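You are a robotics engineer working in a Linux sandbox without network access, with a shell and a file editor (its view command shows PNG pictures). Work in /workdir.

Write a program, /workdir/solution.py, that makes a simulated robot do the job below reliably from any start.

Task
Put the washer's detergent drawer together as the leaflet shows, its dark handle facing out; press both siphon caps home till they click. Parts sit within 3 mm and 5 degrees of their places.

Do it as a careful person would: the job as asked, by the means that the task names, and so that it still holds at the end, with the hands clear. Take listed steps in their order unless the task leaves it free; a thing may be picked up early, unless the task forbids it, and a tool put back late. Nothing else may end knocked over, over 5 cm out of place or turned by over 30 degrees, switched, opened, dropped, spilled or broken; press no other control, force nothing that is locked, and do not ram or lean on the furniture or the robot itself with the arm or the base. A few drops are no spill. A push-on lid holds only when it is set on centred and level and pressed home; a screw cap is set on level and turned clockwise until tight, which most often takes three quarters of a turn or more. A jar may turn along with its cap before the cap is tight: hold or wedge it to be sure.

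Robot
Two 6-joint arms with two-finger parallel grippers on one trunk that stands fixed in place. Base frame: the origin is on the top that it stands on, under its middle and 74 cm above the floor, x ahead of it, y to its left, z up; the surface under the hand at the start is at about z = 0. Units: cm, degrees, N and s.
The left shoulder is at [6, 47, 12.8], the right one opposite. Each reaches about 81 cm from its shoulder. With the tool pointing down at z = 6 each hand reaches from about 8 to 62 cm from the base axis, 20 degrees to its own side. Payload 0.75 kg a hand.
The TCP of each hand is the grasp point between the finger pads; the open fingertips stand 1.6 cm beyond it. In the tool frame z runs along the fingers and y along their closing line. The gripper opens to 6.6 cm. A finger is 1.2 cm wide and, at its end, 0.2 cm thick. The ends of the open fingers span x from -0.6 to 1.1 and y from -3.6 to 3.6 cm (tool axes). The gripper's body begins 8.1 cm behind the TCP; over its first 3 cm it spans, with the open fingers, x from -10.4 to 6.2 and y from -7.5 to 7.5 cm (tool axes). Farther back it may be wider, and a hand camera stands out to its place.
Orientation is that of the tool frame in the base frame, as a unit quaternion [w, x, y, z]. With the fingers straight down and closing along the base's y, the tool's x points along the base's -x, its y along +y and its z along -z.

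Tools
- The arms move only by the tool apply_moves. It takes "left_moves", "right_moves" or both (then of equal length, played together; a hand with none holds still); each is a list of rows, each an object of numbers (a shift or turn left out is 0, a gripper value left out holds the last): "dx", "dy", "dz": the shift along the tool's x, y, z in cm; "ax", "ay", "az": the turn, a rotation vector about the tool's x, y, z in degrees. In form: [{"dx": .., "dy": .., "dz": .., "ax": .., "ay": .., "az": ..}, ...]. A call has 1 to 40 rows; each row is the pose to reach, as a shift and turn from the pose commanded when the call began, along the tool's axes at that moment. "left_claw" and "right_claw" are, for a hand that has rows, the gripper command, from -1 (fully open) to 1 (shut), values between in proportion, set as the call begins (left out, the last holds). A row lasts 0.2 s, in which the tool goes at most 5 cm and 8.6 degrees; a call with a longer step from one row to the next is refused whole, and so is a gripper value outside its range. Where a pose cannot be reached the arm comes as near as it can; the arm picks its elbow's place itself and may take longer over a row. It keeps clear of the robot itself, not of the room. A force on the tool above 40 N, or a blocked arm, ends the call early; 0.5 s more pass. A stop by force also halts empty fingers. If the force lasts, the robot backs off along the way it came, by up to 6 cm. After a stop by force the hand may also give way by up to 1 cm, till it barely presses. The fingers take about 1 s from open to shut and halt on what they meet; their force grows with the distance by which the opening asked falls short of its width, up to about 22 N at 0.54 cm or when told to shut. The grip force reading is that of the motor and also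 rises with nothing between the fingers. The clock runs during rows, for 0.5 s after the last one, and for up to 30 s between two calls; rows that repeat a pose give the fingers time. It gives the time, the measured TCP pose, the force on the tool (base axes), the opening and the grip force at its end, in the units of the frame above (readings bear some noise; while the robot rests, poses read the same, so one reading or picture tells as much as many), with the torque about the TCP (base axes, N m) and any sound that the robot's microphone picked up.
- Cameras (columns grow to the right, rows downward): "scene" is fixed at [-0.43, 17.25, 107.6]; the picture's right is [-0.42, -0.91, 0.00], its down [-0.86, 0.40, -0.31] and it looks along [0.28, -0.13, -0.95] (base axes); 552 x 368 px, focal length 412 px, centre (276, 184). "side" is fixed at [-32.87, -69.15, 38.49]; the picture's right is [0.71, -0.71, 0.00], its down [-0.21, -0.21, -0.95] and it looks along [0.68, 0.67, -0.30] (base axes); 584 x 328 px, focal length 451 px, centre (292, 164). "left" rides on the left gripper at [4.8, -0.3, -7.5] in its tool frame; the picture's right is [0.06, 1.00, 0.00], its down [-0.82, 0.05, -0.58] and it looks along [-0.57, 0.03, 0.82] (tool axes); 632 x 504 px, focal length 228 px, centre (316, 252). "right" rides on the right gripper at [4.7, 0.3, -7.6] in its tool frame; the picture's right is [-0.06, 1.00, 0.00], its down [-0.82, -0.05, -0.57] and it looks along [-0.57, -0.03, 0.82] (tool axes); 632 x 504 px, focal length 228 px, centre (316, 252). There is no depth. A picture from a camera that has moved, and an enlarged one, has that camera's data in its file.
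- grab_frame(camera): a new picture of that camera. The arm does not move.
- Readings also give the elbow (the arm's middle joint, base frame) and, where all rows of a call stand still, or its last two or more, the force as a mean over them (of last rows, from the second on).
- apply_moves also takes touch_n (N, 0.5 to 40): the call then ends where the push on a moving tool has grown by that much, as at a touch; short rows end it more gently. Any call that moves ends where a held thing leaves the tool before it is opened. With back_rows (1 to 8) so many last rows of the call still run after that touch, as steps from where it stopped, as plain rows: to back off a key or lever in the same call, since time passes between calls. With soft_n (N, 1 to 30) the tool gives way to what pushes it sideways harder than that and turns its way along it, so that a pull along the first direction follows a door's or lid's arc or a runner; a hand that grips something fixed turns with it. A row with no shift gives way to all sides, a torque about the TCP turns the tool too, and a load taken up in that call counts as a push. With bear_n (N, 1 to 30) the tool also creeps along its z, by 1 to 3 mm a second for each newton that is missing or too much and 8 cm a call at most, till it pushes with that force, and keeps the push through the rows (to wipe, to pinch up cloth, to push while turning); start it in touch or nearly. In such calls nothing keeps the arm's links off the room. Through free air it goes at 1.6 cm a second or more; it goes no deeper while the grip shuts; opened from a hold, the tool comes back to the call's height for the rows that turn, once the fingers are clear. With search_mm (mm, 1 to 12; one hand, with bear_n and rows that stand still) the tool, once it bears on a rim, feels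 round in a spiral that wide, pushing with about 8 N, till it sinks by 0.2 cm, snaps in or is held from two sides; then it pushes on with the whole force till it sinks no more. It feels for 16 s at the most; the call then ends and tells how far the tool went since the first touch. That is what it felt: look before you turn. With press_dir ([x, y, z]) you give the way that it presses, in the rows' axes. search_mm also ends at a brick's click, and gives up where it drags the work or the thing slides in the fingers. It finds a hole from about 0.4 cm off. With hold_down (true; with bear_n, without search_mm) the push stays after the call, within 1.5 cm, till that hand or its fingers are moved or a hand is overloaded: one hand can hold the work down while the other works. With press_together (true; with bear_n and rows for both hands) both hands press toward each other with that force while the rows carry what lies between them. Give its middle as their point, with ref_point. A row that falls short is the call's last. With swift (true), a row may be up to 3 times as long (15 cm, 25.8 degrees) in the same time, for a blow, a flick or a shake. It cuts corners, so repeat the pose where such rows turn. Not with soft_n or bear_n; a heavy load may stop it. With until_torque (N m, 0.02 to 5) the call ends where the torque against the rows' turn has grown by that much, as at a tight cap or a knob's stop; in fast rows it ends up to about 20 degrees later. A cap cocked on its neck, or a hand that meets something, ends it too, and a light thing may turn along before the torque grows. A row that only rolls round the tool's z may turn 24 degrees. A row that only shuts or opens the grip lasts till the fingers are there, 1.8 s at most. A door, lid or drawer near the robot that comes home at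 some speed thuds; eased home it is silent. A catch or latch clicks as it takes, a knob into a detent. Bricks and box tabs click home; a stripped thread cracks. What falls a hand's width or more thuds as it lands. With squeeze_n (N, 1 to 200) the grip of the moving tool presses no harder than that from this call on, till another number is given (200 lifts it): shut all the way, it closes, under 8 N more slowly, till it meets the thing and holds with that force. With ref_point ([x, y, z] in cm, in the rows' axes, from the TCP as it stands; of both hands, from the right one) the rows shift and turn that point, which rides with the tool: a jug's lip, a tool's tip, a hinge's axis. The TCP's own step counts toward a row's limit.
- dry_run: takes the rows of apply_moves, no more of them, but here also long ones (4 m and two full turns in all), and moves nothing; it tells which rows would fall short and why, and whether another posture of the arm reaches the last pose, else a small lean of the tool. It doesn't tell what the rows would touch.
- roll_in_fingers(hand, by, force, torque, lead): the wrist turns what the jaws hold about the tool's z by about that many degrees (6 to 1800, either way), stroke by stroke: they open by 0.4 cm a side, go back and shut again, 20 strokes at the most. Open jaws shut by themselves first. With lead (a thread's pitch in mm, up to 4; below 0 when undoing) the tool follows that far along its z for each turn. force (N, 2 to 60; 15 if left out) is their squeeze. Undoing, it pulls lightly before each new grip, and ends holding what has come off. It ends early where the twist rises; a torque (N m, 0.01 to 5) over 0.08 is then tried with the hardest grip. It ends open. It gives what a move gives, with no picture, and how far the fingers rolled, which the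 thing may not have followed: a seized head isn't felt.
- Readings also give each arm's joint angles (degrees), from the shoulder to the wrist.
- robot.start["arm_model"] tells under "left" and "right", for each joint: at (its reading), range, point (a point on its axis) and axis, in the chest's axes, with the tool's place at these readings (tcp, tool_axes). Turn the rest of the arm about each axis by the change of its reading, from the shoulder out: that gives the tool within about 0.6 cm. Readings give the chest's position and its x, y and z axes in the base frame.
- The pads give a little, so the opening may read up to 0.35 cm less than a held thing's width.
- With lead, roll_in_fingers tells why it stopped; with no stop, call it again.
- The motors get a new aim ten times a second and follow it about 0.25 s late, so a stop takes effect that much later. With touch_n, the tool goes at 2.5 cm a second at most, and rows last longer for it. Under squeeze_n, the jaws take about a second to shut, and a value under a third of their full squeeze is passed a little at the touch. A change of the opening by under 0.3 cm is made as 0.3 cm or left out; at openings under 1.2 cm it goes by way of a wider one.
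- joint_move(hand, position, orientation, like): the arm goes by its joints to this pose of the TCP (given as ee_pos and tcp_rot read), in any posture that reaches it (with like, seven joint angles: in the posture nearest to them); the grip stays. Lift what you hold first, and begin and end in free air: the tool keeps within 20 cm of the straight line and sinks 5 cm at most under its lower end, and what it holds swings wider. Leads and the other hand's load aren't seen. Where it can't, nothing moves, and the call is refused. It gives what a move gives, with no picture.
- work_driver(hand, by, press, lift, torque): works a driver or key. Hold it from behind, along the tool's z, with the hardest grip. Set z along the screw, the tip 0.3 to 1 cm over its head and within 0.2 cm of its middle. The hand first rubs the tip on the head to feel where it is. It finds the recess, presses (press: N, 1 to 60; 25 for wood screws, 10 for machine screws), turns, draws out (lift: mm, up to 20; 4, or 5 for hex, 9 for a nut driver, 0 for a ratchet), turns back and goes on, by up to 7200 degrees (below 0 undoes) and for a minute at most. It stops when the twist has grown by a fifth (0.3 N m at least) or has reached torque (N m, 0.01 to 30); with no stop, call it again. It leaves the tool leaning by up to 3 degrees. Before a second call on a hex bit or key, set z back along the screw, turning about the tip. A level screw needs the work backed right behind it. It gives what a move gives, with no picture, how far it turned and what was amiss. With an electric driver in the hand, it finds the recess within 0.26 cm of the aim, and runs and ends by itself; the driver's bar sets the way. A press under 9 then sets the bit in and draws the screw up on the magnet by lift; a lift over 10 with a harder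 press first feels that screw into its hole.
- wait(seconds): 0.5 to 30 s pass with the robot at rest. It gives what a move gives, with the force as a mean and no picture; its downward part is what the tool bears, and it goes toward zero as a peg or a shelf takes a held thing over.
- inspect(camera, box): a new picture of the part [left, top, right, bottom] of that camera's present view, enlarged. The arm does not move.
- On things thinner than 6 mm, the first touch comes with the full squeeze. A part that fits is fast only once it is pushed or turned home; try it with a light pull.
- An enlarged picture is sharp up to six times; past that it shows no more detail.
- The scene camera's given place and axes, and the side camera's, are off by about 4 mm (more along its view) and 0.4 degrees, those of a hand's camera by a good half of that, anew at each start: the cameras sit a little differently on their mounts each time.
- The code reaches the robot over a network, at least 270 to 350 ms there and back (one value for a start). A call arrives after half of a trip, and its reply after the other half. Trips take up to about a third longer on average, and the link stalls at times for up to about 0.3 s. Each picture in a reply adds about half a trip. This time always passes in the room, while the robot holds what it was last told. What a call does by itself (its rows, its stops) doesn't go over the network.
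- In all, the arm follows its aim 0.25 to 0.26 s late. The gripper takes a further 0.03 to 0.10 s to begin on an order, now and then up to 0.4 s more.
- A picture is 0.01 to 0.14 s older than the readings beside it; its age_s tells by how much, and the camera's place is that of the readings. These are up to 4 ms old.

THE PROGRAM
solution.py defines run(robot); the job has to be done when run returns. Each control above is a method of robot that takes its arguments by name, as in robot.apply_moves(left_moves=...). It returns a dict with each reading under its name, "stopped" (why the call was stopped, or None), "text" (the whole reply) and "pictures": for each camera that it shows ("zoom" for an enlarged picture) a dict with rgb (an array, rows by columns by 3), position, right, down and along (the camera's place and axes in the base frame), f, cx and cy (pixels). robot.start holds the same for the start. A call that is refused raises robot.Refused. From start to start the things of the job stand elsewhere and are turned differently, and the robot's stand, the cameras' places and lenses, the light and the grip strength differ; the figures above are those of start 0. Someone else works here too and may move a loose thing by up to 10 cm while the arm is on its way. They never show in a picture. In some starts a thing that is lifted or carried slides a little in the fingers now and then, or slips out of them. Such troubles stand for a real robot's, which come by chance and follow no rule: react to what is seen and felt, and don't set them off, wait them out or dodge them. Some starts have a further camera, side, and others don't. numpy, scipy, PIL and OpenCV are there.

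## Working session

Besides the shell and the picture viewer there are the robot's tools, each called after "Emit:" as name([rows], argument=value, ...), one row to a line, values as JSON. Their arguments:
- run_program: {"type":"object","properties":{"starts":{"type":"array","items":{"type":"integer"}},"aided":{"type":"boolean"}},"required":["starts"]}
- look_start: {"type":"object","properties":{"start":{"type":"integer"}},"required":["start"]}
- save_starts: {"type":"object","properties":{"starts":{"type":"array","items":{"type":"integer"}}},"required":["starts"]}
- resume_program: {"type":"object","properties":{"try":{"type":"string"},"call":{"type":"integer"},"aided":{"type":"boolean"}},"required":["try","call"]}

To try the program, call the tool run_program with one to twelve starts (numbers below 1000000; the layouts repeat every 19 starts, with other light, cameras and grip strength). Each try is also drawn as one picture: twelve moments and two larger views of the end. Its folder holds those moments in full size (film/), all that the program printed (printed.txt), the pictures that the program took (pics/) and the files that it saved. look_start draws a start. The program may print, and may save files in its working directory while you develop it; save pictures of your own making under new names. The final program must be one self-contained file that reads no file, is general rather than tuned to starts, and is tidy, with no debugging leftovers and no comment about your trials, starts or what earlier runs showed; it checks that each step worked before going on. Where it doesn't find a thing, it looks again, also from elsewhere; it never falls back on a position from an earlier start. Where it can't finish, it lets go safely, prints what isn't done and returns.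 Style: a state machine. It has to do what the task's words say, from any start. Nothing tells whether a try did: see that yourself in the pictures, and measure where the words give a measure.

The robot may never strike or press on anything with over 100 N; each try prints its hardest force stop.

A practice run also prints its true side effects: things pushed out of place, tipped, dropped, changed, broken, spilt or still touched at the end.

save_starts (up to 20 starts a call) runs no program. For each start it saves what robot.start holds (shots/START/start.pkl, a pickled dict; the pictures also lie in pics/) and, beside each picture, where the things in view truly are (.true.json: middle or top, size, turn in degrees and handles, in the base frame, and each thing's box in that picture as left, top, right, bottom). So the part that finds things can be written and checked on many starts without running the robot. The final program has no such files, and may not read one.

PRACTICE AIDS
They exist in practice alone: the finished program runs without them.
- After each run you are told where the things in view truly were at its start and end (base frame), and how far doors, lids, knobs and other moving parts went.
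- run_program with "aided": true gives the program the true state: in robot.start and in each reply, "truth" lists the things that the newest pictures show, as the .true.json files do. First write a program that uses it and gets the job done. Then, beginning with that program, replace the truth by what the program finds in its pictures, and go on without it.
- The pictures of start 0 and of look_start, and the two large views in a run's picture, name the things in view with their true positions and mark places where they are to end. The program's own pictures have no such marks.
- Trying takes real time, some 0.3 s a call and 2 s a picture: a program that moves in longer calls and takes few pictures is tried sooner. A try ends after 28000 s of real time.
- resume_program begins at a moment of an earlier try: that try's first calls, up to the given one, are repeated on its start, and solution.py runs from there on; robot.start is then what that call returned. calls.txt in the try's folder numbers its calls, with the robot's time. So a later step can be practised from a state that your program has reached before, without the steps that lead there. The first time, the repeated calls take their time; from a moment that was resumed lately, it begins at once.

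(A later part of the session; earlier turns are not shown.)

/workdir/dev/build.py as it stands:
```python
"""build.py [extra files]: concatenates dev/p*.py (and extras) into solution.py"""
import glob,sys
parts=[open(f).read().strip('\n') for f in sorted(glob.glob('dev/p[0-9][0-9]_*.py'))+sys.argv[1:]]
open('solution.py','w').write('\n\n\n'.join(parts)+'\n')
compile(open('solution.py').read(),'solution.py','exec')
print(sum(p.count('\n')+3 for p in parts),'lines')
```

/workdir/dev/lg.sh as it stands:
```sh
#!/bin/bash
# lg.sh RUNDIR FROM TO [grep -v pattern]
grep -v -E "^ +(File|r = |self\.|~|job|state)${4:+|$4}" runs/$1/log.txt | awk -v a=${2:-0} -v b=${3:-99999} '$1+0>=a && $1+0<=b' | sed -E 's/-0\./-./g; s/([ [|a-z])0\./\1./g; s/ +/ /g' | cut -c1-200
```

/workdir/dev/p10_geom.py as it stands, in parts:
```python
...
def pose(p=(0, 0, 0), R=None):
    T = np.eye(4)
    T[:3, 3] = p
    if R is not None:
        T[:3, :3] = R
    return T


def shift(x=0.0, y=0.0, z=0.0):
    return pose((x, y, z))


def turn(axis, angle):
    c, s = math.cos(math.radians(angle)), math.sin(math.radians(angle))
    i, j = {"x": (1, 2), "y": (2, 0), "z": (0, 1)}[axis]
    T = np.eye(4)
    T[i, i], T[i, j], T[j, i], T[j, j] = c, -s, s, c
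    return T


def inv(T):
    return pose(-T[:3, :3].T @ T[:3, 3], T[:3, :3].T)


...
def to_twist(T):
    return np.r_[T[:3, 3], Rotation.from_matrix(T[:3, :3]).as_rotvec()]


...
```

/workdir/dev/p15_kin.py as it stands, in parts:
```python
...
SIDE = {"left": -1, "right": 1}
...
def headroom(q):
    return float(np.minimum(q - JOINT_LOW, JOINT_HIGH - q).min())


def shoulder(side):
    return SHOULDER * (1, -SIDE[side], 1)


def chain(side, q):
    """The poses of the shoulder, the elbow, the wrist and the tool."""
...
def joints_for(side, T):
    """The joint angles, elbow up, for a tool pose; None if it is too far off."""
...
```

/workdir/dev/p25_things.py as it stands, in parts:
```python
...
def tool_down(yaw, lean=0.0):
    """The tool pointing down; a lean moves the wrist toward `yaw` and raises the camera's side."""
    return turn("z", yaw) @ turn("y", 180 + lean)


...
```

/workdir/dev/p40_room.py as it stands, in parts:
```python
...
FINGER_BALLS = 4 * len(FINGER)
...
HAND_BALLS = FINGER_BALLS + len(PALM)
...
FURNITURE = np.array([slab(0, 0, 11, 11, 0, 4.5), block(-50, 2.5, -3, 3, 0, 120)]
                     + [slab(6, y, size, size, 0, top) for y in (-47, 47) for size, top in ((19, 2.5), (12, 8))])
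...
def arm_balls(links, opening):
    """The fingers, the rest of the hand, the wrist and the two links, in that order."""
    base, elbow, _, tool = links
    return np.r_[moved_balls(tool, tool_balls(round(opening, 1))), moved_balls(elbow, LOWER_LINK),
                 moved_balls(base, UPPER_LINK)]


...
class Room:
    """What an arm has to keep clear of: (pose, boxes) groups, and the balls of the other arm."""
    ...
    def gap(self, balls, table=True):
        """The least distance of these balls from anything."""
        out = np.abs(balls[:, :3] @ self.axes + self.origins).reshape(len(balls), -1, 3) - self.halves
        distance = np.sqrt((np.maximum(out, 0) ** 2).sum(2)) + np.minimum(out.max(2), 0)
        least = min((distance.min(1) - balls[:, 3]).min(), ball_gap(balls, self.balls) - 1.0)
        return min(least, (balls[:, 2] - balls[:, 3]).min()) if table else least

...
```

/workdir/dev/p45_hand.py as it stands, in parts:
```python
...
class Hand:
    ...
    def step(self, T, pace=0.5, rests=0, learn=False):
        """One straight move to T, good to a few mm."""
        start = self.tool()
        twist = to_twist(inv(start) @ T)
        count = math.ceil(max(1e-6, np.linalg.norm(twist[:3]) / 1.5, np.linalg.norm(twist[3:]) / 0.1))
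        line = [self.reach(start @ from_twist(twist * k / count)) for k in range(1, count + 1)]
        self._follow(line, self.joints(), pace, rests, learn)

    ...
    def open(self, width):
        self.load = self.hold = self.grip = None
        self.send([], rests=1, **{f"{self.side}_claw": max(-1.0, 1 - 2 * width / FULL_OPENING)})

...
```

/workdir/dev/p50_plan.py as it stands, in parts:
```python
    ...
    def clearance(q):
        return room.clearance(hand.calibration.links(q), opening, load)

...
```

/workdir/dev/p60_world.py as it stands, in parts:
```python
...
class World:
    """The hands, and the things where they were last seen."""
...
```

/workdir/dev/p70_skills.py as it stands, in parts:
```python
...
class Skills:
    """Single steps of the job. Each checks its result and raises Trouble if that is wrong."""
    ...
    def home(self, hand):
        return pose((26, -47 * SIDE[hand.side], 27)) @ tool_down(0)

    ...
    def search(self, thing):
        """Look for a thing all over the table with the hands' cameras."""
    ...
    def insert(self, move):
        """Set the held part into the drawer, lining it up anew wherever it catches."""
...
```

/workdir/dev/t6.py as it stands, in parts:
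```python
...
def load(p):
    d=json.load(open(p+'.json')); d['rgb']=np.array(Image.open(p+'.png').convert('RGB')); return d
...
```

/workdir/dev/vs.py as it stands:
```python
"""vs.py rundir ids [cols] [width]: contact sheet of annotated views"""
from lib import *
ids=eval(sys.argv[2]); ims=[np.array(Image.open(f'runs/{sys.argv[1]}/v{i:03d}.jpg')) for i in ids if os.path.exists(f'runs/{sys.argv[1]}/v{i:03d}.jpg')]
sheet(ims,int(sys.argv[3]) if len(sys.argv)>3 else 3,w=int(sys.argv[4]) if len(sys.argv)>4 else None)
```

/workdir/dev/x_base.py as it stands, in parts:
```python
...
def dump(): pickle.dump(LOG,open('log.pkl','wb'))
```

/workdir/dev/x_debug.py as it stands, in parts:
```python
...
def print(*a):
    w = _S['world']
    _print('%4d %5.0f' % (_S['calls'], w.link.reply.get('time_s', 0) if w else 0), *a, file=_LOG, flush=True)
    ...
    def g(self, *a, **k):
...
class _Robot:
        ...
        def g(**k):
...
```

```bash
cd /workdir; cp solution.py dev/old_022.py; for s in 1 2 3 4 8 10 13 18; do echo "== $s"; grep -E "Setback|Not done|REFUSED|reply|side_wall|Error|set_command|shove" runs/022_start$s/log.txt | grep -v snap | cut -c1-170; done
```

```text
== 1
   1     1   set_command left [-0.    0.02  0.03 -0.   -0.05  0.  ] None 
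   3     5   set_command right [ 0.   -0.01  0.03 -0.   -0.02 -0.  ] None 
  31    70   find_side_wall 59.60000000000005 
== 2
   1     1   set_command left [0.01 0.28 0.1  0.05 0.03 0.02] None 
   4    14   set_command right [ 0.09  0.04  0.07 -0.16 -0.13  0.06] None 
  31    77   find_side_wall 65.40000000000013 
  53   141    reply apply_moves {'right hand out of reach, approached as far as the arm can': "row 11 (row 11: the arm would meet the robot's body; short by 0.4 cm and 3.
  54   144    REFUSED joint_move it found no way there; nothing moved
  54   144   set_command right [0. 0. 0. 0. 0. 0.] None 
  54   144 Setback: the right arm has fallen short.
 379   834 TAKE shove drawer left cost 5.5 lean 0>0
 449   982 TAKE shove drawer left cost 3.2 lean 1>1
 513  1124 Setback: the right hand does not get to its aim.
== 3
   1     1   set_command left [-0.01  0.34 -0.05 -0.06  0.08 -0.02] None 
   4    13   set_command right [ 0.09 -0.04  0.1  -0.16 -0.1   0.07] None 
  32    78   find_side_wall 59.60000000000005 
== 4
   1     1   set_command left [ 0.03  0.6  -0.08 -0.05  0.09  0.02] None 
   4    13   set_command right [ 0.01  0.02 -0.    0.   -0.02  0.01] None 
  33    78   find_side_wall 59.60000000000005 
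== 8
   1     1   set_command left [ 0.01  0.05  0.07  0.09 -0.05  0.02] None 
   4    13   set_command right [-0.03  0.14  0.06  0.02 -0.03 -0.03] None 
  32    79   find_side_wall 70.0000000000002 
 231   543 Setback: no hand can bring the left divider to its place.
 236   548 Setback: no hand can bring the left divider to its place.
 241   552 Setback: no hand can bring the left divider to its place.
 246   556 Setback: no hand can bring the left divider to its place.
 251   561 Setback: no hand can bring the left divider to its place.
 256   565 Setback: no hand can bring the left divider to its place.
 261   569 Setback: no hand can bring the left divider to its place.
 266   573 Setback: no hand can bring the left divider to its place.
 268   578 Not done: the left divider is not in; the gate is not in; the softener insert is not in; the bleach insert is not in; the fascia is not in.
== 10
   1     1   set_command left [-0.    0.22  0.09 -0.01  0.1  -0.  ] None 
   4    14   set_command right [ 0.05  0.12 -0.01 -0.04  0.05  0.05] None 
  31    79   find_side_wall 60.40000000000006 
 417   944 TAKE shove drawer left cost 2.2 lean 0>0
== 13
   1     1   set_command left [ 0.04  0.82 -0.18 -0.1   0.33  0.01] None 
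   4    15   set_command right [ 0.05  0.03  0.06 -0.11 -0.06  0.04] None 
  33    79   find_side_wall 60.40000000000006 
 189   447 TAKE shove drawer left cost 1.8 lean 0>0
== 18
   1     1   set_command left [ 0.02  1.71 -1.64 -0.04  1.06  0.01] None 
   4    15   set_command right [-0.02 -0.01  0.03 -0.   -0.02 -0.02] None 
  31    74   find_side_wall 59.5 
 171   430    reply apply_moves {'right hand out of reach, approached as far as the arm can': "row 2 (row 2: the arm would meet the robot's body; short by 0.5 cm and 0.0 
 172   433   set_command right [ 0.01  0.    0.03  0.01 -0.03 -0.01] None 
 174   433    reply apply_moves {'right hand out of reach, approached as far as the arm can': "row 1 (row 1: the arm would meet the robot's body; short by 0.4 cm and 0.0 
 175   436   set_command right [ 0.   -0.01  0.05  0.01 -0.03 -0.02] None 
 175   436 Setback: the right arm has fallen short.
 186   457    reply apply_moves {'right hand out of reach, approached as far as the arm can': "row 3 (row 3: the arm would meet the robot's body; short by 0.8 cm and 0.0 
 187   460   set_command right [ 0.11  0.06 -0.03 -0.09 -0.    0.09] None 
 189   460    reply apply_moves {'right hand out of reach, approached as far as the arm can': "row 1 (row 1: the arm would meet the robot's body; short by 0.5 cm and 0.0 
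 190   463   set_command right [-0.01 -0.01  0.02 -0.01 -0.   -0.01] None 
 190   463 Setback: the right arm has fallen short.
 201   483    reply apply_moves {'right hand out of reach, approached as far as the arm can': "row 2 (row 2: the arm would meet the robot's body; short by 0.3 cm and 0.0 
 202   486   set_command right [ 0.2  -0.01  0.06  0.   -0.15  0.08] None 
 204   486    reply apply_moves {'right hand out of reach, approached as far as the arm can': "row 1 (row 1: the arm would meet the robot's body; short by 0.4 cm and 0.0 
 205   489   set_command right [-0.13  0.01  0.08  0.09 -0.03 -0.06] None 
 205   489 Setback: the right arm has fallen short.
 216   509    reply apply_moves {'right hand out of reach, approached as far as the arm can': "row 3 (row 3: the arm would meet the robot's body; short by 0.7 cm and 0.0 
 217   512   set_command right [ 0.12 -0.17  0.12  0.06 -0.12  0.  ] None 
 219   512    reply apply_moves {'right hand out of reach, approached as far as the arm can': "row 1 (row 1: the arm would meet the robot's body; short by 0.4 cm and 0.0 
 220   515   set_command right [ 0.    0.01  0.05  0.01 -0.05 -0.04] None 
 220   515 Setback: the right arm has fallen short.
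 231   536    reply apply_moves {'right hand out of reach, approached as far as the arm can': "row 3 (row 3: the arm would meet the robot's body; short by 0.7 cm and 0.0 
 232   539   set_command right [ 0.    0.08  0.   -0.01  0.03 -0.01] None 
 234   539    reply apply_moves {'right hand out of reach, approached as far as the arm can': "row 2 (row 2: the arm would meet the robot's body; short by 0.8 cm and 0.0 
 235   542   set_command right [-0.03  0.    0.06 -0.01 -0.05 -0.05] None 
 235   542 Setback: the right arm has fallen short.
 246   563    reply apply_moves {'right hand out of reach, approached as far as the arm can': "row 3 (row 3: the arm would meet the robot's body; short by 0.8 cm and 0.0 
 247   566   set_command right [ 0.14 -0.    0.01 -0.04 -0.1   0.08] None 
 249   566    reply apply_moves {'right hand out of reach, approached as far as the arm can': "row 1 (row 1: the arm would meet the robot's body; short by 0.5 cm and 0.0 
 250   569   set_command right [-0.01 -0.01  0.02 -0.01 -0.   -0.01] None 
 250   569 Setback: the right arm has fallen short.
 261   589    reply apply_moves {'right hand out of reach, approached as far as the arm can': "row 3 (row 3: the arm would meet the robot's body; short by 0.7 cm and 0.0 
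 262   592   set_command right [ 0.    0.01  0.05  0.01 -0.05 -0.04] None 
 264   592    reply apply_moves {'right hand out of reach, approached as far as the arm can': "row 1 (row 1: the arm would meet the robot's body; short by 0.4 cm and 0.0 
 265   595   set_command right [-0.02 -0.    0.04 -0.01 -0.02 -0.03] None 
 265   595 Setback: the right arm has fallen short.
 276   616    reply apply_moves {'right hand out of reach, approached as far as the arm can': "row 3 (row 3: the arm would meet the robot's body; short by 0.7 cm and 0.0 
 277   619   set_command right [ 0.03  0.09 -0.03 -0.06  0.05  0.13] None 
 279   619    reply apply_moves {'right hand out of reach, approached as far as the arm can': "row 1 (row 1: the arm would meet the robot's body; short by 0.4 cm and 0.0 
 280   622   set_command right [-0.01  0.01  0.02 -0.   -0.02 -0.02] None 
 280   622 Setback: the right arm has fallen short.
 284   633 Not done: the green cap is not in; the right divider is not in; the left divider is not in; the gate is not in; the softener insert is not in; the bleach inser
```

```bash
cd /workdir; bash dev/lg.sh 022_start18 150 190 'learn' | cut -c1-260; grep -m3 "out of reach" runs/022_start18/log.txt runs/022_start2/log.txt | cut -c1-420; python - <<'E'
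import pickle,numpy as np
np.set_printoptions(precision=1,suppress=True,linewidth=170)
for r,a,b in (('022_start18',165,176),('022_start2',50,56)):
    for x in pickle.load(open(f'runs/{r}/arm.pkl','rb')):
        if a<=x[0]<=b: print(x)
E
bash dev/lg.sh 022_start8 215 236 'learn|at \['; bash dev/lg.sh 022_start2 490 520 'learn'
```

```text
 151 380 look green cap [ 50.2 -29.7 96.8] drift [-.01 .02 .01|.0 .0 -.0] 62:r gr.93
 154 386 take opening 1.99 slip [-.01 .00 -.00|.0 -.1 .0] 
 160 409 touch_down 
 166 421 confirm drawer True [24.1 -3.5 90.1] 64:s dr.99
 167 421 confirm green cap True [ 21.5 -37.3 -72.5] 65:s gr.95
 167 421 TAKE seat green cap right cost 2.8 lean 50>40
 170 430 look green cap [ 22. -37.2 -70.8] drift [.21 .07 .19|-.0 .1 -.0] 66:r gr.62
 171 430 reply apply_moves {'right hand out of reach, approached as far as the arm can': "row 2 (row 2: the arm would meet the robot's body; short by .5 cm and .0 degrees)"} None
 172 433 set_command right [ .01 . .03 .01 -.03 -.01] None 
 173 433 look green cap [ 22. -37.4 -71.9] drift [.24 .08 .24|-.0 .1 -.0] 67:r gr.62
 174 433 reply apply_moves {'right hand out of reach, approached as far as the arm can': "row 1 (row 1: the arm would meet the robot's body; short by .4 cm and .0 degrees)"} None
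 175 436 set_command right [ . -.01 .05 .01 -.03 -.02] None 
 175 436 !! take the right arm has fallen short 
 175 436 Setback: the right arm has fallen short.
 176 438 get_clear left None 
 178 442 get_clear right None 
 181 448 confirm drawer True [24.1 -3.5 90.1] 69:s dr.99
 182 448 confirm green cap True [ 21.5 -37.3 -72.5] 70:s gr.91
 182 448 TAKE seat green cap right cost 2.8 lean 50>40
 185 457 look green cap [ 22. -37.2 -70.6] drift [.20 .07 .18|-.0 .1 -.0] 71:r gr.61
 186 457 reply apply_moves {'right hand out of reach, approached as far as the arm can': "row 3 (row 3: the arm would meet the robot's body; short by .8 cm and .0 degrees)"} None
 187 460 set_command right [ .11 .06 -.03 -.09 -. .09] None 
 188 460 look green cap [ 22. -37.3 -71.5] drift [.23 .08 .23|-.0 .1 -.0] 72:r gr.62
 189 460 reply apply_moves {'right hand out of reach, approached as far as the arm can': "row 1 (row 1: the arm would meet the robot's body; short by .5 cm and .0 degrees)"} None
 190 463 set_command right [-.01 -.01 .02 -.01 -. -.01] None 
 190 463 !! take the right arm has fallen short 
 190 463 Setback: the right arm has fallen short.
runs/022_start18/log.txt: 171   430    reply apply_moves {'right hand out of reach, approached as far as the arm can': "row 2 (row 2: the arm would meet the robot's body; short by 0.5 cm and 0.0 degrees)"} None
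runs/022_start18/log.txt: 174   433    reply apply_moves {'right hand out of reach, approached as far as the arm can': "row 1 (row 1: the arm would meet the robot's body; short by 0.4 cm and 0.0 degrees)"} None
runs/022_start18/log.txt: 186   457    reply apply_moves {'right hand out of reach, approached as far as the arm can': "row 3 (row 3: the arm would meet the robot's body; short by 0.8 cm and 0.0 degrees)"} None
runs/022_start2/log.txt:  53   141    reply apply_moves {'right hand out of reach, approached as far as the arm can': "row 11 (row 11: the arm would meet the robot's body; short by 0.4 cm and 3.0 degrees)"} None
(168, 'right', array([  2.8, -33.8, 110.9,  -0.9,  99.8,   1.5]), array([  2.9, -32.7, 111.4,  -1. ,  99.7,   1.4]), 1)
(169, 'right', array([ -27.2,   -0.4,  145.3,   33. ,   76.5, -156.6]), array([ -27.1,   -0.5,  145.1,   32.6,   76.5, -156.2]), 26)
(172, 'right', array([ -26. ,    0.1,  145.7,   33.5,   75.5, -156.6]), array([ -26. ,    0.1,  145.7,   33.5,   75.5, -156.6]), 7)
(176, 'left', array([ -3. , -32. , 110.4,   0.4, 101.8,   0.1]), array([ -3. , -31.7, 110.7,   0.3, 101.8,   0.3]), 1)
(50, 'right', array([ -45.1,  -13.5,  150.2,   29. ,   93.9, -117.1]), array([ -45. ,  -13.8,  150. ,   28.9,   93.9, -116.6]), 23)
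(52, 'right', array([ -45.1,  -13.5,  150.2,   29. ,   93.9, -117.1]), array([ -45. ,  -13.6,  150.1,   28.9,   93.8, -116.6]), 1)
(55, 'left', array([  1.9, -29.9, 109.4,  -0.7,  98.6,  -0.4]), array([  2. , -29.7, 110. ,  -0.8,  98.4,  -0. ]), 1)
(56, 'right', array([ -5.3, -16.3, 146.1,  19.6,  84.1, -83.4]), array([ -5.2, -16.2, 145.9,  19.5,  84.1, -83.3]), 1)
 215 509 observe [.08 -.00 3.38|-.0 .0 -.1] grip [.09 .01 .01|-.2 .2 .2] dr [ 21.7 7.4 -115.1] q.92 84:l dr.97 ri.73 | 85:r dr.89 ri.92
 221 519 observe [-.04 -.06 -.04|-.6 -.0 .2] grip [.10 .02 -.00|.1 .3 .1] dr [ 21.7 7.3 -115.4] q.71 86:l dr.87 ri.72 | 87:r dr.93 ri.79
 226 527 release True [-.03 -.01 -.04|-.0 -.0 .1] q.81 88:l dr.98 ri.70 | 89:r dr.92 ri.82
 230 543 confirm drawer True [ 21.6 7.3 -115.3] 91:s dr.90
 231 543 confirm left divider True [ 67.3 27.4 173.8] 92:s le.79
 231 543 Setback: no hand can bring the left divider to its place.
 232 546 get_clear left None 
 233 548 get_clear right None 
 235 548 confirm drawer True [ 21.6 7.3 -115.3] 94:s dr.90
 236 548 confirm left divider True [ 68.8 27.2 173.9] 95:s le.74
 236 548 Setback: no hand can bring the left divider to its place.
 491 1077 observe [-.14 -.19 2.85|-.1 .1 .1] grip [-.09 -.03 .03|-.2 -.1 .2] dr [ 19.7 7. -63.1] q.70 180:r dr.83 fa.49 | 181:l dr.71 fa.82
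 492 1083 at [-.22 -.03 2.40|-.2 .6 -.4] [ . -3. 9.]
 493 1085 at [-.21 -.02 2.39|-.3 .5 -.5] [-1. -2. 10.]
 495 1085 observe [-.06 -.12 2.38|-.3 -.3 -.1] grip [-.07 -.02 .02|-.1 -1.0 .2] dr [ 19.8 7.1 -63.4] q.64 182:r dr.83 fa.45 | 183:l dr.70 fa.84
 496 1091 at [.10 .13 4.10|.1 -.3 -.3] [-2. . -5.]
 497 1093 at [-.07 .16 3.72|.1 .1 -.1] [. 1. 2.]
 499 1093 observe [-.29 .09 3.64|.3 .2 -.5] grip [-.18 -.03 -.01|-.3 -.8 .2] dr [ 19.9 6.9 -63.4] q.58 184:r dr.77 fa.41 | 185:l dr.71 fa.78
 500 1098 at [.04 -.04 3.49|-.2 -.2 -.0] [. 3. .]
 501 1100 at [-.18 .16 3.49|.2 .6 -.5] [ 1. -2. 8.]
 502 1102 at [.03 .11 3.58|-.0 -.0 -.4] [-1. -1. -3.]
 503 1104 at [-.23 .12 3.48|.4 .7 -.2] [ 2. -1. 9.]
 504 1105 at [.07 .09 3.56|.1 .1 -.1] [-1. . -3.]
 505 1108 at [-.19 .15 3.48|.4 .5 -.3] [ 1. -2. 11.]
 506 1109 at [.02 .10 3.52|.1 .1 -.3] [-1. 1. -4.]
 507 1112 at [-.26 .17 3.48|.6 .9 -.2] [ 1. -2. 11.]
 508 1113 at [.00 .04 3.65|.1 .2 .1] [-. 2. -3.]
 509 1116 at [-.15 .11 3.50|.3 .6 -.2] [ 1. -3. 10.]
 510 1117 at [.02 .07 3.55|.1 -.1 -.4] [ . 2. -3.]
 511 1120 at [-.15 .06 3.48|.4 .4 -.3] [ 2. -3. 12.]
 512 1121 at [.04 .11 3.57|.0 -.1 -.1] [-. -2. -1.]
 513 1124 at [-.21 .13 3.48|.4 .6 -.3] [ 2. -2. 12.]
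 513 1124 !! insert the right hand does not get to its aim 
 513 1124 Setback: the right hand does not get to its aim.
 514 1124 get_clear left None 
 515 1126 at [-.24 .13 3.49|.5 .8 -.3] [ 1. -1. 13.]
 516 1129 at [-.24 -.00 7.55|.6 .6 -.1] [-1. . -4.]
 516 1129 get_clear right fascia 
```

```bash
cd /workdir; cat > dev/misses.py <<'E'
import sys,re,glob
for f in sorted(glob.glob(f'runs/{sys.argv[1]}_start*/log.txt')):
    s=''
    for l in open(f):
        if 'INSERT' in l: s+=' | '+l.split()[4][:2]+':'
        m=re.search(r'observe \[(\S+) (\S+) (\S+)\|',l)
        if m: s+=' %.1f'%float(m[3])
        if 'Setback' in l: s+=' !!'
    print(f.split('/')[1][9:],s.replace('-0.0','0').replace('0.0','0'))
E
python dev/misses.py 022; bash dev/lg.sh 022_start8 0 40 'learn|at \[' | grep -i div; grep -n "left divider" runs/022_start8/log.txt | head -5 | cut -c1-150; python - <<'E'
import sys; sys.path.insert(0,'dev')
from lib import *
for q in ([-26.,0.1,145.7,33.5,75.5,-156.6],[-45,-13.6,150.1,28.9,93.8,-116.6]):
    L=chain('right',np.array(q)); B=arm_balls(L,4.7); print(L[3][:3,3],L[2][:3,3])
    r=Room([(np.eye(4),FURNITURE)]); g=[r.gap(B[i:i+1],False) for i in range(len(B))]; i=int(np.argmin(g)); print('furn',i,B[i],g[i], 'FB',FINGER_BALLS,HAND_BALLS)
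    D=cdist(B[:HAND_BALLS+2,:3],B[-4:,:3])-B[:HAND_BALLS+2,3:]-B[-4:,3]; print('upper',np.unravel_index(D.argmin(),D.shape),D.min())
    print('shoulder dist',(np.linalg.norm(B[:HAND_BALLS+2,:3]-shoulder('right'),axis=1)-B[:HAND_BALLS+2,3]).min())
E
```

```text
1  | bl: 6.1 4.3 2.4 1.1 | gr: 6.2 4.3 2.3 1.2 | ri: 7.6 4.8 2.9 0 | le: 6.9 5.2 3.2 0 | ga: 6.9 5.2 3.3 0.1 | so: 8.7 7.0 5.2 2.4 1.9 0.1 | bl: 8.7 6.9 5.2 2.4 1.9 0.1 | fa: 6.3 4.7 3.5 4.7 2.9 0
10  | bl: 6.0 4.2 2.5 1.1 | gr: 6.0 4.2 2.4 1.1 | ri: 8.1 4.8 3.3 -0.1 | le: 7.4 5.3 3.4 0 | ga: 7.7 5.1 3.1 0 | so: 8.8 6.8 5.2 2.4 1.9 0.1 | bl: 8.1 6.9 5.2 2.3 2.0 0 | fa: 7.0 4.7 2.7 -0.1
13  | bl: 4.2 4.2 2.4 1.0 | gr: 6.1 4.2 2.2 1.1 | ri: 6.1 5.1 3.2 0 | le: 6.7 5.4 3.3 0 | ga: 7.1 5.1 3.4 0 | so: 8.3 6.8 5.2 2.3 2.1 0.2 0 | bl: 8.8 6.9 5.1 2.5 1.8 0.2 | fa: 6.5 4.7 3.6 4.8 3.6 4.7 3.6 4.7 3.0 0
18  | bl: 5.9 4.0 2.2 1.0 !! !! !! !! !! !! !! !!
2  !! | bl: 6.2 4.3 2.5 1.0 | gr: 5.5 4.1 2.4 1.1 | ri: 7.0 5.2 3.4 0 | le: 7.0 5.2 3.3 -0.1 | ga: 7.2 5.2 3.4 0 | so: 8.7 6.9 5.2 2.2 2.0 0.1 | bl: 7.3 6.9 5.1 2.4 2.0 0.1 | fa: 5.7 4.5 2.9 2.4 3.6 !! | fa: 5.8 4.4 2.8 -0.1
3  | bl: 6.0 4.0 2.1 1.0 | gr: 5.5 4.3 2.4 0.8 | ri: 6.7 5.0 3.3 0 | le: 6.5 4.9 3.4 0 | ga: 7.3 4.8 3.3 -0.1 | so: 8.6 6.9 5.1 2.2 2.1 0.2 | bl: 8.3 7.1 5.0 2.4 1.9 0.1 | fa: 6.1 4.7 2.9 -0.1
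4  | bl: 5.5 4.3 2.4 1.0 | gr: 5.7 4.3 2.5 1.1 | ri: 6.4 5.0 3.2 0 | le: 7.1 5.0 3.2 0 | ga: 8.1 5.4 3.0 -0.1 | so: 8.8 6.9 5.2 2.4 1.8 0.1 | bl: 8.6 7.0 5.0 2.3 2.0 0.1 | fa: 6.3 4.2 2.8 -0.1
8  | bl: 5.9 4.2 2.5 0.9 | gr: 5.8 4.3 2.4 1.1 | ri: 6.8 5.3 3.4 0 !! !! !! !! !! !! !! !!
 15 20 confirm right divider True [36.9 27.4 28. ] 10:s ri.87
 17 20 confirm left divider False None 12:s 
 18 20 confirm left divider True [ 65.4 27.7 173.7] 13:s le.71
11:  17    20   confirm left divider False None 12:s 
12:  18    20   confirm left divider True [ 65.4  27.7 173.7] 13:s le0.71
118: 231   543   confirm left divider True [ 67.3  27.4 173.8] 92:s le0.79
119: 231   543 Setback: no hand can bring the left divider to its place.
123: 236   548   confirm left divider True [ 68.8  27.2 173.9] 95:s le0.74
[ 21.81 -42.82   4.76] [ 26.6  -57.05  17.98]
furn 15 [ 19.28 -42.9    3.55   0.24] 3.6805095785116757 FB 28 43
upper (np.int64(40), np.int64(0)) 9.440454162902196
shoulder dist 10.184343514631498
[ 16.95 -44.31  10.54] [ 19.74 -60.74  21.61]
furn 38 [ 15.47 -53.6   12.13   2.  ] 3.428714778320389 FB 28 43
upper (np.int64(32), np.int64(0)) 6.062099346463339
shoulder dist 6.390789196039426
```

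```bash
cd /workdir; for s in 13 1 10 3 4; do n=$(grep "INSERT seat fascia" runs/022_start$s/log.txt | head -1 | awk '{print $1}'); echo "== $s"; bash dev/lg.sh 022_start$s $n 999 'learn' | grep -B1 -E "observe|release" | grep -v '^--' | cut -c1-150; done; python dev/vs.py 022_start8 "10,12,13,92" 2 700
```

```text
== 13
 445 985 at [.01 -.02 6.72|.1 .2 -.3] [1. 1. 2.]
 449 994 observe [.25 -.13 6.48|.0 .6 -.4] grip [-.06 -.03 .24|.0 .2 -.2] dr [ 35.9 -2.3 -93. ] q.85 171:r dr.73 fa.62 | 172:l dr.89 fa.89
 451 1000 at [-.05 .04 4.75|.1 .0 -.1] [2. 1. 2.]
 453 1000 observe [-.04 -.02 4.69|.1 .1 .2] grip [.07 -.02 -.03|-.3 .2 -.2] dr [ 36. -2.3 -93.2] q.86 173:r dr.71 fa.56 | 174:l dr.88 fa.91
 457 1010 at [-.14 -.02 3.52|.1 .4 -.1] [ 1. 1. 15.]
 459 1010 observe [-.13 -.06 3.64|.2 .1 -.0] grip [.13 -.02 .03|-.4 -.1 -.2] dr [ 36. -2.3 -93.1] q.83 175:r dr.74 fa.79 | 176:l dr.83 fa.72
 461 1018 at [.01 .10 4.91|.1 .0 .2] [. 1. 1.]
 463 1018 observe [.06 .08 4.82|.0 -.1 .1] grip [.07 -.02 -.03|-.3 -.1 -.2] dr [ 36. -2.2 -93.1] q.86 177:r dr.73 fa.57 | 178:l dr.87 fa.88
 467 1028 at [-.13 .03 3.53|.2 .6 -.2] [ 2. 3. 16.]
 469 1028 observe [-.10 .04 3.63|.2 .0 -.1] grip [.12 -.02 .03|-.3 -.8 -.2] dr [ 36. -2.2 -93.2] q.85 179:r dr.75 fa.79 | 180:l dr.81 fa.77
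 471 1036 at [.06 -.03 4.82|-.1 -.3 .1] [-. . 1.]
 473 1036 observe [.10 -.01 4.74|-.0 -.2 .1] grip [.08 -.02 -.02|-.4 -.7 -.2] dr [ 36. -2.2 -93.2] q.86 181:r dr.71 fa.60 | 182:l dr.87 fa.88
 477 1047 at [-.24 -.06 3.55|.1 .6 .1] [ . 4. 15.]
 479 1047 observe [-.24 -.08 3.64|.1 .1 .0] grip [.12 -.02 .04|-.4 -1.1 -.2] dr [ 36. -2.2 -93.2] q.84 183:r dr.75 fa.79 | 184:l dr.82 fa.75
 481 1053 at [.01 -.06 4.78|.0 .0 -.1] [-1. -2. -.]
 483 1053 observe [.05 -.05 4.70|.0 -.0 -.1] grip [.09 -.02 -.02|-.4 -1.2 -.2] dr [ 36. -2.2 -93.2] q.87 185:r dr.72 fa.57 | 186:l dr.87 fa.89
 486 1062 at [-.01 -.16 2.97|-.1 .3 .3] [1. 2. 1.]
 488 1062 observe [-.05 -.19 3.02|-.4 .3 .3] grip [.12 -.02 .04|-.2 -1.1 -.2] dr [ 36. -2.2 -93.1] q.87 187:r dr.75 fa.78 | 188:l dr.82 fa.80
 492 1073 at [-.09 -.11 .02|-.0 .5 .1] [ . 2. 11.]
 494 1073 observe [-.05 -.11 .01|.0 .1 .2] grip [.12 -.02 .08|-.3 -1.7 -.2] dr [ 36.1 -2.2 -93.3] q.86 189:r dr.64 fa.78 | 190:l dr.84 fa.83
 499 1081 release True [-.03 -.07 -.03|.8 .1 .3] q.90 191:r dr.69 fa.84 | 192:l dr.85 fa.87
== 1
 440 948 at [.18 -.01 6.35|-.4 -.5 .1] [-1. -4. -1.]
 444 958 observe [.03 .13 6.34|.0 .4 .4] grip [.04 .02 .06|.1 -.3 .2] dr [ 25.4 -.6 -80.8] q.87 168:r dr.92 fa.84 | 169:l dr.84 fa.89
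 446 963 at [.06 .00 4.70|-.2 -.2 .1] [. . 2.]
 448 963 observe [.07 -.00 4.65|-.1 -.2 .1] grip [.06 .02 .05|.2 -.3 .2] dr [ 25.4 -.6 -80.8] q.85 170:r dr.93 fa.85 | 171:l dr.79 fa.86
 454 976 at [-.21 .08 3.51|.1 .7 -.1] [ 1. -2. 11.]
 456 976 observe [-.17 .10 3.52|.2 -.2 -.2] grip [.06 .01 .05|.1 .4 .2] dr [ 25.4 -.6 -80.8] q.79 172:r dr.81 fa.85 | 173:l dr.74 fa.80
 458 983 at [.09 .01 4.69|.1 -.1 .2] [ . -1. 1.]
 460 983 observe [.09 .01 4.68|.1 .6 .2] grip [.06 .02 .06|.1 .0 .1] dr [ 25.4 -.6 -80.9] q.83 174:r dr.81 fa.84 | 175:l dr.79 fa.85
 463 991 at [.06 -.05 2.86|-.0 -.0 .0] [1. . 1.]
 465 991 observe [.07 -.03 2.85|-.1 -.2 .0] grip [.09 .02 .06|.1 -.2 .1] dr [ 25.4 -.6 -80.8] q.81 176:r dr.80 fa.85 | 177:l dr.70 fa.77
 470 1006 at [-.08 -.13 -.06|-.2 .3 -.1] [-. -2. 8.]
 472 1006 observe [-.04 -.11 -.02|-.3 -.3 .1] grip [.06 .01 .04|.1 .4 .2] dr [ 25.4 -.6 -80.9] q.67 178:r dr.87 fa.86 | 179:l dr.70 fa.65
 477 1015 release True [-.04 .01 -.04|.6 -.2 .1] q.78 180:r dr.75 fa.93 | 181:l dr.72 fa.70
== 10
 466 1065 at [-.03 -.16 6.49|-.1 -.1 -.1] [ 2. -5. -1.]
 470 1075 observe [.07 -.08 6.97|-.5 -.2 .2] grip [.04 .00 -.01|.0 -.3 .0] dr [ 24.8 -.4 -106.4] q.38 173:l dr.86 fa.60 | 174:r dr.80 fa.14
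 472 1083 at [-.11 -.14 4.52|-.1 .5 -.3] [-1. 1. 1.]
 474 1083 observe [-.71 -.22 4.70|-.5 .9 -.5] grip [-.20 .04 .36|-.2 -.5 .2] dr [ 24.7 -.5 -106.3] q.65 175:l dr.87 fa.43 | 176:r dr.80 fa.82
 480 1098 at [.06 -.05 2.74|-.0 -.0 .0] [. . 2.]
 482 1098 observe [.02 -.06 2.72|-.2 -.0 -.0] grip [-.21 -.02 .30|-.2 -.4 .4] dr [ 24.7 -.5 -106.2] q.73 177:l dr.83 fa.57 | 178:r dr.80 fa.82
 488 1114 at [.30 .05 -.02|-.0 -1.0 .6] [-. 4. 11.]
 490 1114 observe [.02 -.16 -.07|.1 .3 .1] grip [-.13 -.01 .14|-.2 -1.8 .4] dr [ 24.8 -.7 -105.8] q.79 179:l dr.75 fa.57 | 180:r dr.83 fa.80
 495 1122 release True [-.04 -.16 -.07|-.9 -.0 -.1] q.87 181:l dr.88 fa.72 | 182:r dr.81 fa.86
== 3
 469 1026 at [.03 .20 6.31|.2 .3 .4] [ 8. 10. 1.]
 473 1034 observe [-.22 -.05 6.12|-1.0 -.2 .1] grip [.13 .07 .12|1.2 -.3 .2] dr [30.5 .8 86.9] q.72 168:r dr.91 fa.82 | 169:l dr.89 fa.67
 475 1040 at [-.00 .08 4.75|.1 .2 -.0] [ 8. 10. 2.]
 477 1040 observe [-.01 .14 4.73|.4 .1 .0] grip [.09 .07 .10|.9 -.1 .1] dr [30.6 .7 86.9] q.76 170:r dr.90 fa.82 | 171:l dr.88 fa.73
 482 1052 at [-.06 -.12 2.87|-.2 .3 -.0] [ 1. 1. -1.]
 484 1052 observe [.00 -.08 2.88|.1 .2 -.1] grip [.06 .07 .10|.6 -.0 -.0] dr [30.6 .7 86.9] q.75 172:r dr.93 fa.81 | 173:l dr.87 fa.68
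 487 1062 at [-.05 -.10 -.11|.0 -.0 .0] [-4. -5. 3.]
 489 1062 observe [-.04 -.09 -.09|-.0 .0 .1] grip [.09 .08 .09|.5 -.1 .0] dr [30.5 .7 86.9] q.68 174:r dr.87 fa.81 | 175:l dr.85 fa.74
 494 1068 release True [-.01 -.11 -.10|-.3 .0 .1] q.75 176:r dr.84 fa.86 | 177:l dr.88 fa.69
== 4
 426 940 at [.08 .12 6.30|.3 -.2 -.0] [-2. -8. -2.]
 430 946 observe [.24 .04 6.32|-.5 -.0 .8] grip [.01 -.04 .13|-.3 .3 .2] dr [ 23.8 -4.7 -172.6] q.83 164:r dr.74 fa.76 | 165:l dr.86 fa.89
 432 952 at [.19 .25 4.15|.7 -.1 .2] [ 5. 11. 1.]
 434 952 observe [.18 .25 4.18|.8 .2 .3] grip [.07 -.04 .14|-.3 .1 .2] dr [ 23.8 -4.6 -172.6] q.81 166:r dr.73 fa.76 | 167:l dr.80 fa.94
 439 965 at [.04 -.11 2.89|.2 -.1 .2] [ 4. 11. 1.]
 441 965 observe [.01 -.10 2.82|.1 -.3 .0] grip [.05 -.04 .16|-.4 .0 .2] dr [ 23.8 -4.6 -172.5] q.92 168:r dr.72 fa.77 | 169:l dr.62 fa.96
 447 980 at [-.07 -.17 -.06|-.4 .2 .0] [ 1. 4. 14.]
 449 980 observe [-.02 -.13 -.14|-.1 -.3 -.2] grip [.10 -.01 .10|-.1 .2 .3] dr [ 23.8 -4.6 -172.3] q.85 170:r dr.69 fa.73 | 171:l dr.93 fa.96
 454 988 release True [-.02 -.04 -.06|.3 .0 .1] q.92 172:r dr.62 fa.82 | 173:l dr.76 fa.93
```

View /workdir/tmp/a.png

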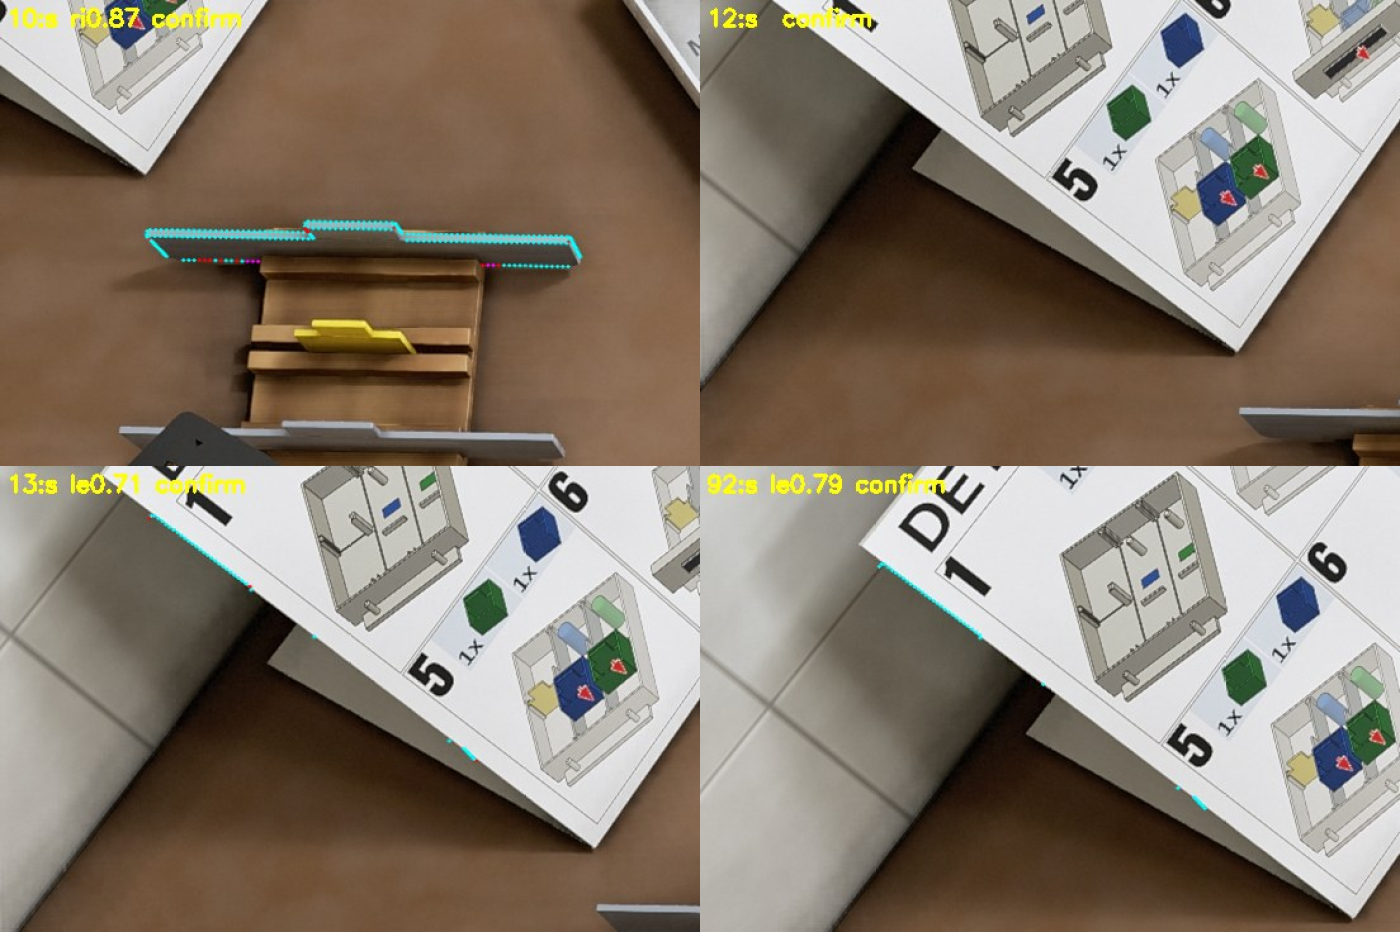

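```bash
cd /workdir; cat > dev/x_dry.py <<'E'
import pickle
def run(robot):
    w = World(robot); sk = Skills(w); w.side_wall = 90; seed = int(abs(robot.start['left_ft_force'][0]) * 1000 + abs(robot.start['right_ft_force'][1]) * 77); rng = np.random.default_rng(seed)
    for h in w.hands: h.step(sk.home(h), pace=0.8, rests=1)
    room, out = w.room(), []
    for n in range(700):
        h = w.hands[n % 2]
        while True:
            p = (rng.uniform(-5, 32), -SIDE[h.side] * rng.uniform(-15, 58), rng.uniform(1, 28) if rng.random() < 0.5 else rng.uniform(1, 8))
            q = joints_for(h.side, pose(p) @ tool_down(rng.uniform(0, 360), rng.uniform(0, 65)) @ turn('z', rng.uniform(0, 360)))
            if q is not None and headroom(q) > 1 and -1 < room.clearance(chain(h.side, q), 6.6) < 7 and Room([(shift(z=-99), FURNITURE)]).gap(arm_balls(chain(h.side, q), 6.6)) > 0: break
        path = [h.command + (q - h.command) * t for t in 1 - np.linspace(1, 0, 41)[1:] ** 1.6]
        back = inv(chain(h.side, h.command)[3]); tw = [to_twist(back @ chain(h.side, x)[3]) for x in path]
        rows = [dict(zip(("dx", "dy", "dz", "ax", "ay", "az"), map(float, np.r_[v[:3], np.degrees(v[3:])]))) for v in tw]
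        try: r = robot.dry_run(**{f'{h.side}_moves': rows}); out.append((h.side, np.array(path), r['text']))
        except robot.Refused as e: out.append((h.side, np.array(path), 'REFUSED ' + str(e)))
    pickle.dump(out, open('dry.pkl', 'wb'))
E
python dev/build.py dev/x_dry.py
```

```text
2123 lines
```

Emit:
run_program(starts=[0,1,7])

```text
start 0: the program ran to its end; ended at 238 s after 704 calls; force stops 0; side effects: none; picture: runs/023_start0/film.png
truly, at the start (base frame, cm): detergent drawer body middle [21.8, -3.4, 2.2], turned -67.0 degrees; divider wall middle [25.0, 21.8, 3.7], turned -85.0 degrees; divider wall middle [25.7, 12.8, 3.7], turned -85.0 degrees; liquid gate middle [25.4, 17.3, 3.7], turned -85.0 degrees; softener insert middle [24.2, -33.2, 2.9], turned -7.0 degrees; bleach insert middle [46.3, -31.1, 2.9], turned -148.0 degrees; drawer fascia middle [27.1, -23.1, 3.0], turned 1.0 degrees; blue siphon cap middle [39.0, 10.0, 1.1], turned -75.0 degrees; green siphon cap middle [8.5, -27.1, 1.1], turned 56.0 degrees; slotted holder middle [25.4, 17.3, 1.1], turned -85.0 degrees
truly, at the end (base frame, cm): detergent drawer body middle [21.8, -3.4, 2.2], turned -67.0 degrees; divider wall middle [25.0, 21.8, 3.7], turned -85.0 degrees; divider wall middle [25.7, 12.8, 3.7], turned -85.0 degrees; liquid gate middle [25.4, 17.3, 3.7], turned -85.0 degrees; softener insert middle [24.2, -33.2, 2.9], turned -7.0 degrees; bleach insert middle [46.3, -31.1, 2.9], turned -148.0 degrees; drawer fascia middle [27.1, -23.1, 3.0], turned 1.0 degrees; blue siphon cap middle [39.0, 10.0, 1.1], turned -75.0 degrees; green siphon cap middle [8.5, -27.1, 1.1], turned 56.0 degrees; slotted holder middle [25.4, 17.3, 1.1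], turned -85.0 degrees

start 1: the program ran to its end; ended at 219 s after 704 calls; force stops 0; side effects: none; picture: runs/023_start1/film.png
truly, at the start (base frame, cm): detergent drawer body middle [23.5, -0.2, 2.2], turned -81.0 degrees; divider wall middle [24.3, 27.0, 3.7], turned -110.0 degrees; divider wall middle [21.2, 18.5, 3.7], turned -110.0 degrees; liquid gate middle [22.7, 22.8, 3.7], turned -110.0 degrees; softener insert middle [20.2, -37.7, 2.9], turned -6.0 degrees; bleach insert middle [-1.2, -17.5, 2.9], turned 96.0 degrees; drawer fascia middle [13.5, -24.5, 3.0], turned -90.0 degrees; blue siphon cap middle [6.6, -10.5, 1.1], turned -29.0 degrees; green siphon cap middle [28.0, -21.5, 1.1], turned -174.0 degrees; slotted holder middle [22.7, 22.8, 1.1], turned -110.0 degrees; leaflet middle [48.6, 7.3, 13.3], turned -88.0 degrees
truly, at the end (base frame, cm): detergent drawer body middle [23.5, -0.2, 2.2], turned -81.0 degrees; divider wall middle [24.3, 27.0, 3.7], turned -110.0 degrees; divider wall middle [21.2, 18.5, 3.7], turned -110.0 degrees; liquid gate middle [22.7, 22.8, 3.7], turned -110.0 degrees; softener insert middle [20.2, -37.7, 2.9], turned -6.0 degrees; bleach insert middle [-1.2, -17.5, 2.9], turned 96.0 degrees; drawer fascia middle [13.5, -24.5, 3.0], turned -90.0 degrees; blue siphon cap middle [6.6, -10.5, 1.1], turned -29.0 degrees; green siphon cap middle [28.0, -21.5, 1.1], turned -174.0 degrees; slotted holder middle [22.7, 22.8, 1.1], turned -110.0 degrees

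start 7: the program ran to its end; ended at 243 s after 704 calls; force stops 0; side effects: none; picture: runs/023_start7/film.png
truly, at the start (base frame, cm): detergent drawer body middle [27.5, -2.3, 2.2], turned -103.0 degrees; divider wall middle [29.0, 23.5, 3.7], turned -107.0 degrees; divider wall middle [26.3, 14.9, 3.7], turned -107.0 degrees; liquid gate middle [27.6, 19.2, 3.7], turned -107.0 degrees; softener insert middle [2.8, -11.3, 2.9], turned -64.0 degrees; bleach insert middle [54.5, -28.1, 2.9], turned 136.0 degrees; drawer fascia middle [28.1, -31.1, 3.0], turned -87.0 degrees; blue siphon cap middle [35.2, -18.9, 1.1], turned -103.0 degrees; green siphon cap middle [42.4, -25.8, 1.1], turned -82.0 degrees; slotted holder middle [27.6, 19.2, 1.1], turned -107.0 degrees
truly, at the end (base frame, cm): detergent drawer body middle [27.5, -2.3, 2.2], turned -103.0 degrees; divider wall middle [29.0, 23.5, 3.7], turned -107.0 degrees; divider wall middle [26.3, 14.9, 3.7], turned -107.0 degrees; liquid gate middle [27.6, 19.2, 3.7], turned -107.0 degrees; softener insert middle [2.8, -11.3, 2.9], turned -64.0 degrees; bleach insert middle [54.5, -28.1, 2.9], turned 136.0 degrees; drawer fascia middle [28.1, -31.1, 3.0], turned -87.0 degrees; blue siphon cap middle [35.2, -18.9, 1.1], turned -103.0 degrees; green siphon cap middle [42.4, -25.8, 1.1], turned -82.0 degrees; slotted holder middle [27.6, 19.2, 1.1], turned -107.0 degrees
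```

```bash
cd /workdir; cat > dev/t35.py <<'E'
from lib import *
import re
D=[x for f in sorted(glob.glob('runs/023_*/dry.pkl')) for x in pickle.load(open(f,'rb'))]
C=collections.Counter(re.sub(r'[\d.-]+','#',re.sub(r'\s+',' ',t))[:230] for _,_,t in D)
for k,v in C.most_common(7): print(v,k)
print([t for _,_,t in D if 'body' in t][0][:700])
E
python dev/t35.py
```

```text
1708 every row is in reach
11 left hand would fall short: row #, #, #, #, #, #, #, #, #, #, #, # (row #: joint # at its end (# is at the shoulder); short by # cm and # degrees; another posture of the arm reaches the last pose)
10 right hand would fall short: row #, #, #, #, #, #, #, #, #, #, #, #, # (row #: the arm would meet the robot's body; short by # cm and # degrees; no clear posture reaches the last pose from here)
10 right hand would fall short: row #, #, #, #, #, #, #, #, #, #, #, # (row #: the arm would meet the robot's body; short by # cm and # degrees; no clear posture reaches the last pose from here)
10 right hand would fall short: row #, #, #, #, #, # (row #: joint # at its end (# is at the shoulder); short by # cm and # degrees; another posture of the arm reaches the last pose)
9 right hand would fall short: row #, #, #, #, # (row #: joint # at its end (# is at the shoulder); short by # cm and # degrees; another posture of the arm reaches the last pose)
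9 right hand would fall short: row #, #, #, #, #, #, #, #, #, #, #, #, #, # (row #: joint # at its end (# is at the shoulder); short by # cm and # degrees; another posture of the arm reaches the last pose)
left hand would fall short: row 37, 38, 39, 40 (row 37: the arm would meet the robot's body; short by 0.4 cm and 2.0 degrees; no clear posture reaches the last pose from here; it does with the tool turned by [6.0, 4.0, -13.0] degrees about the base axes)
```

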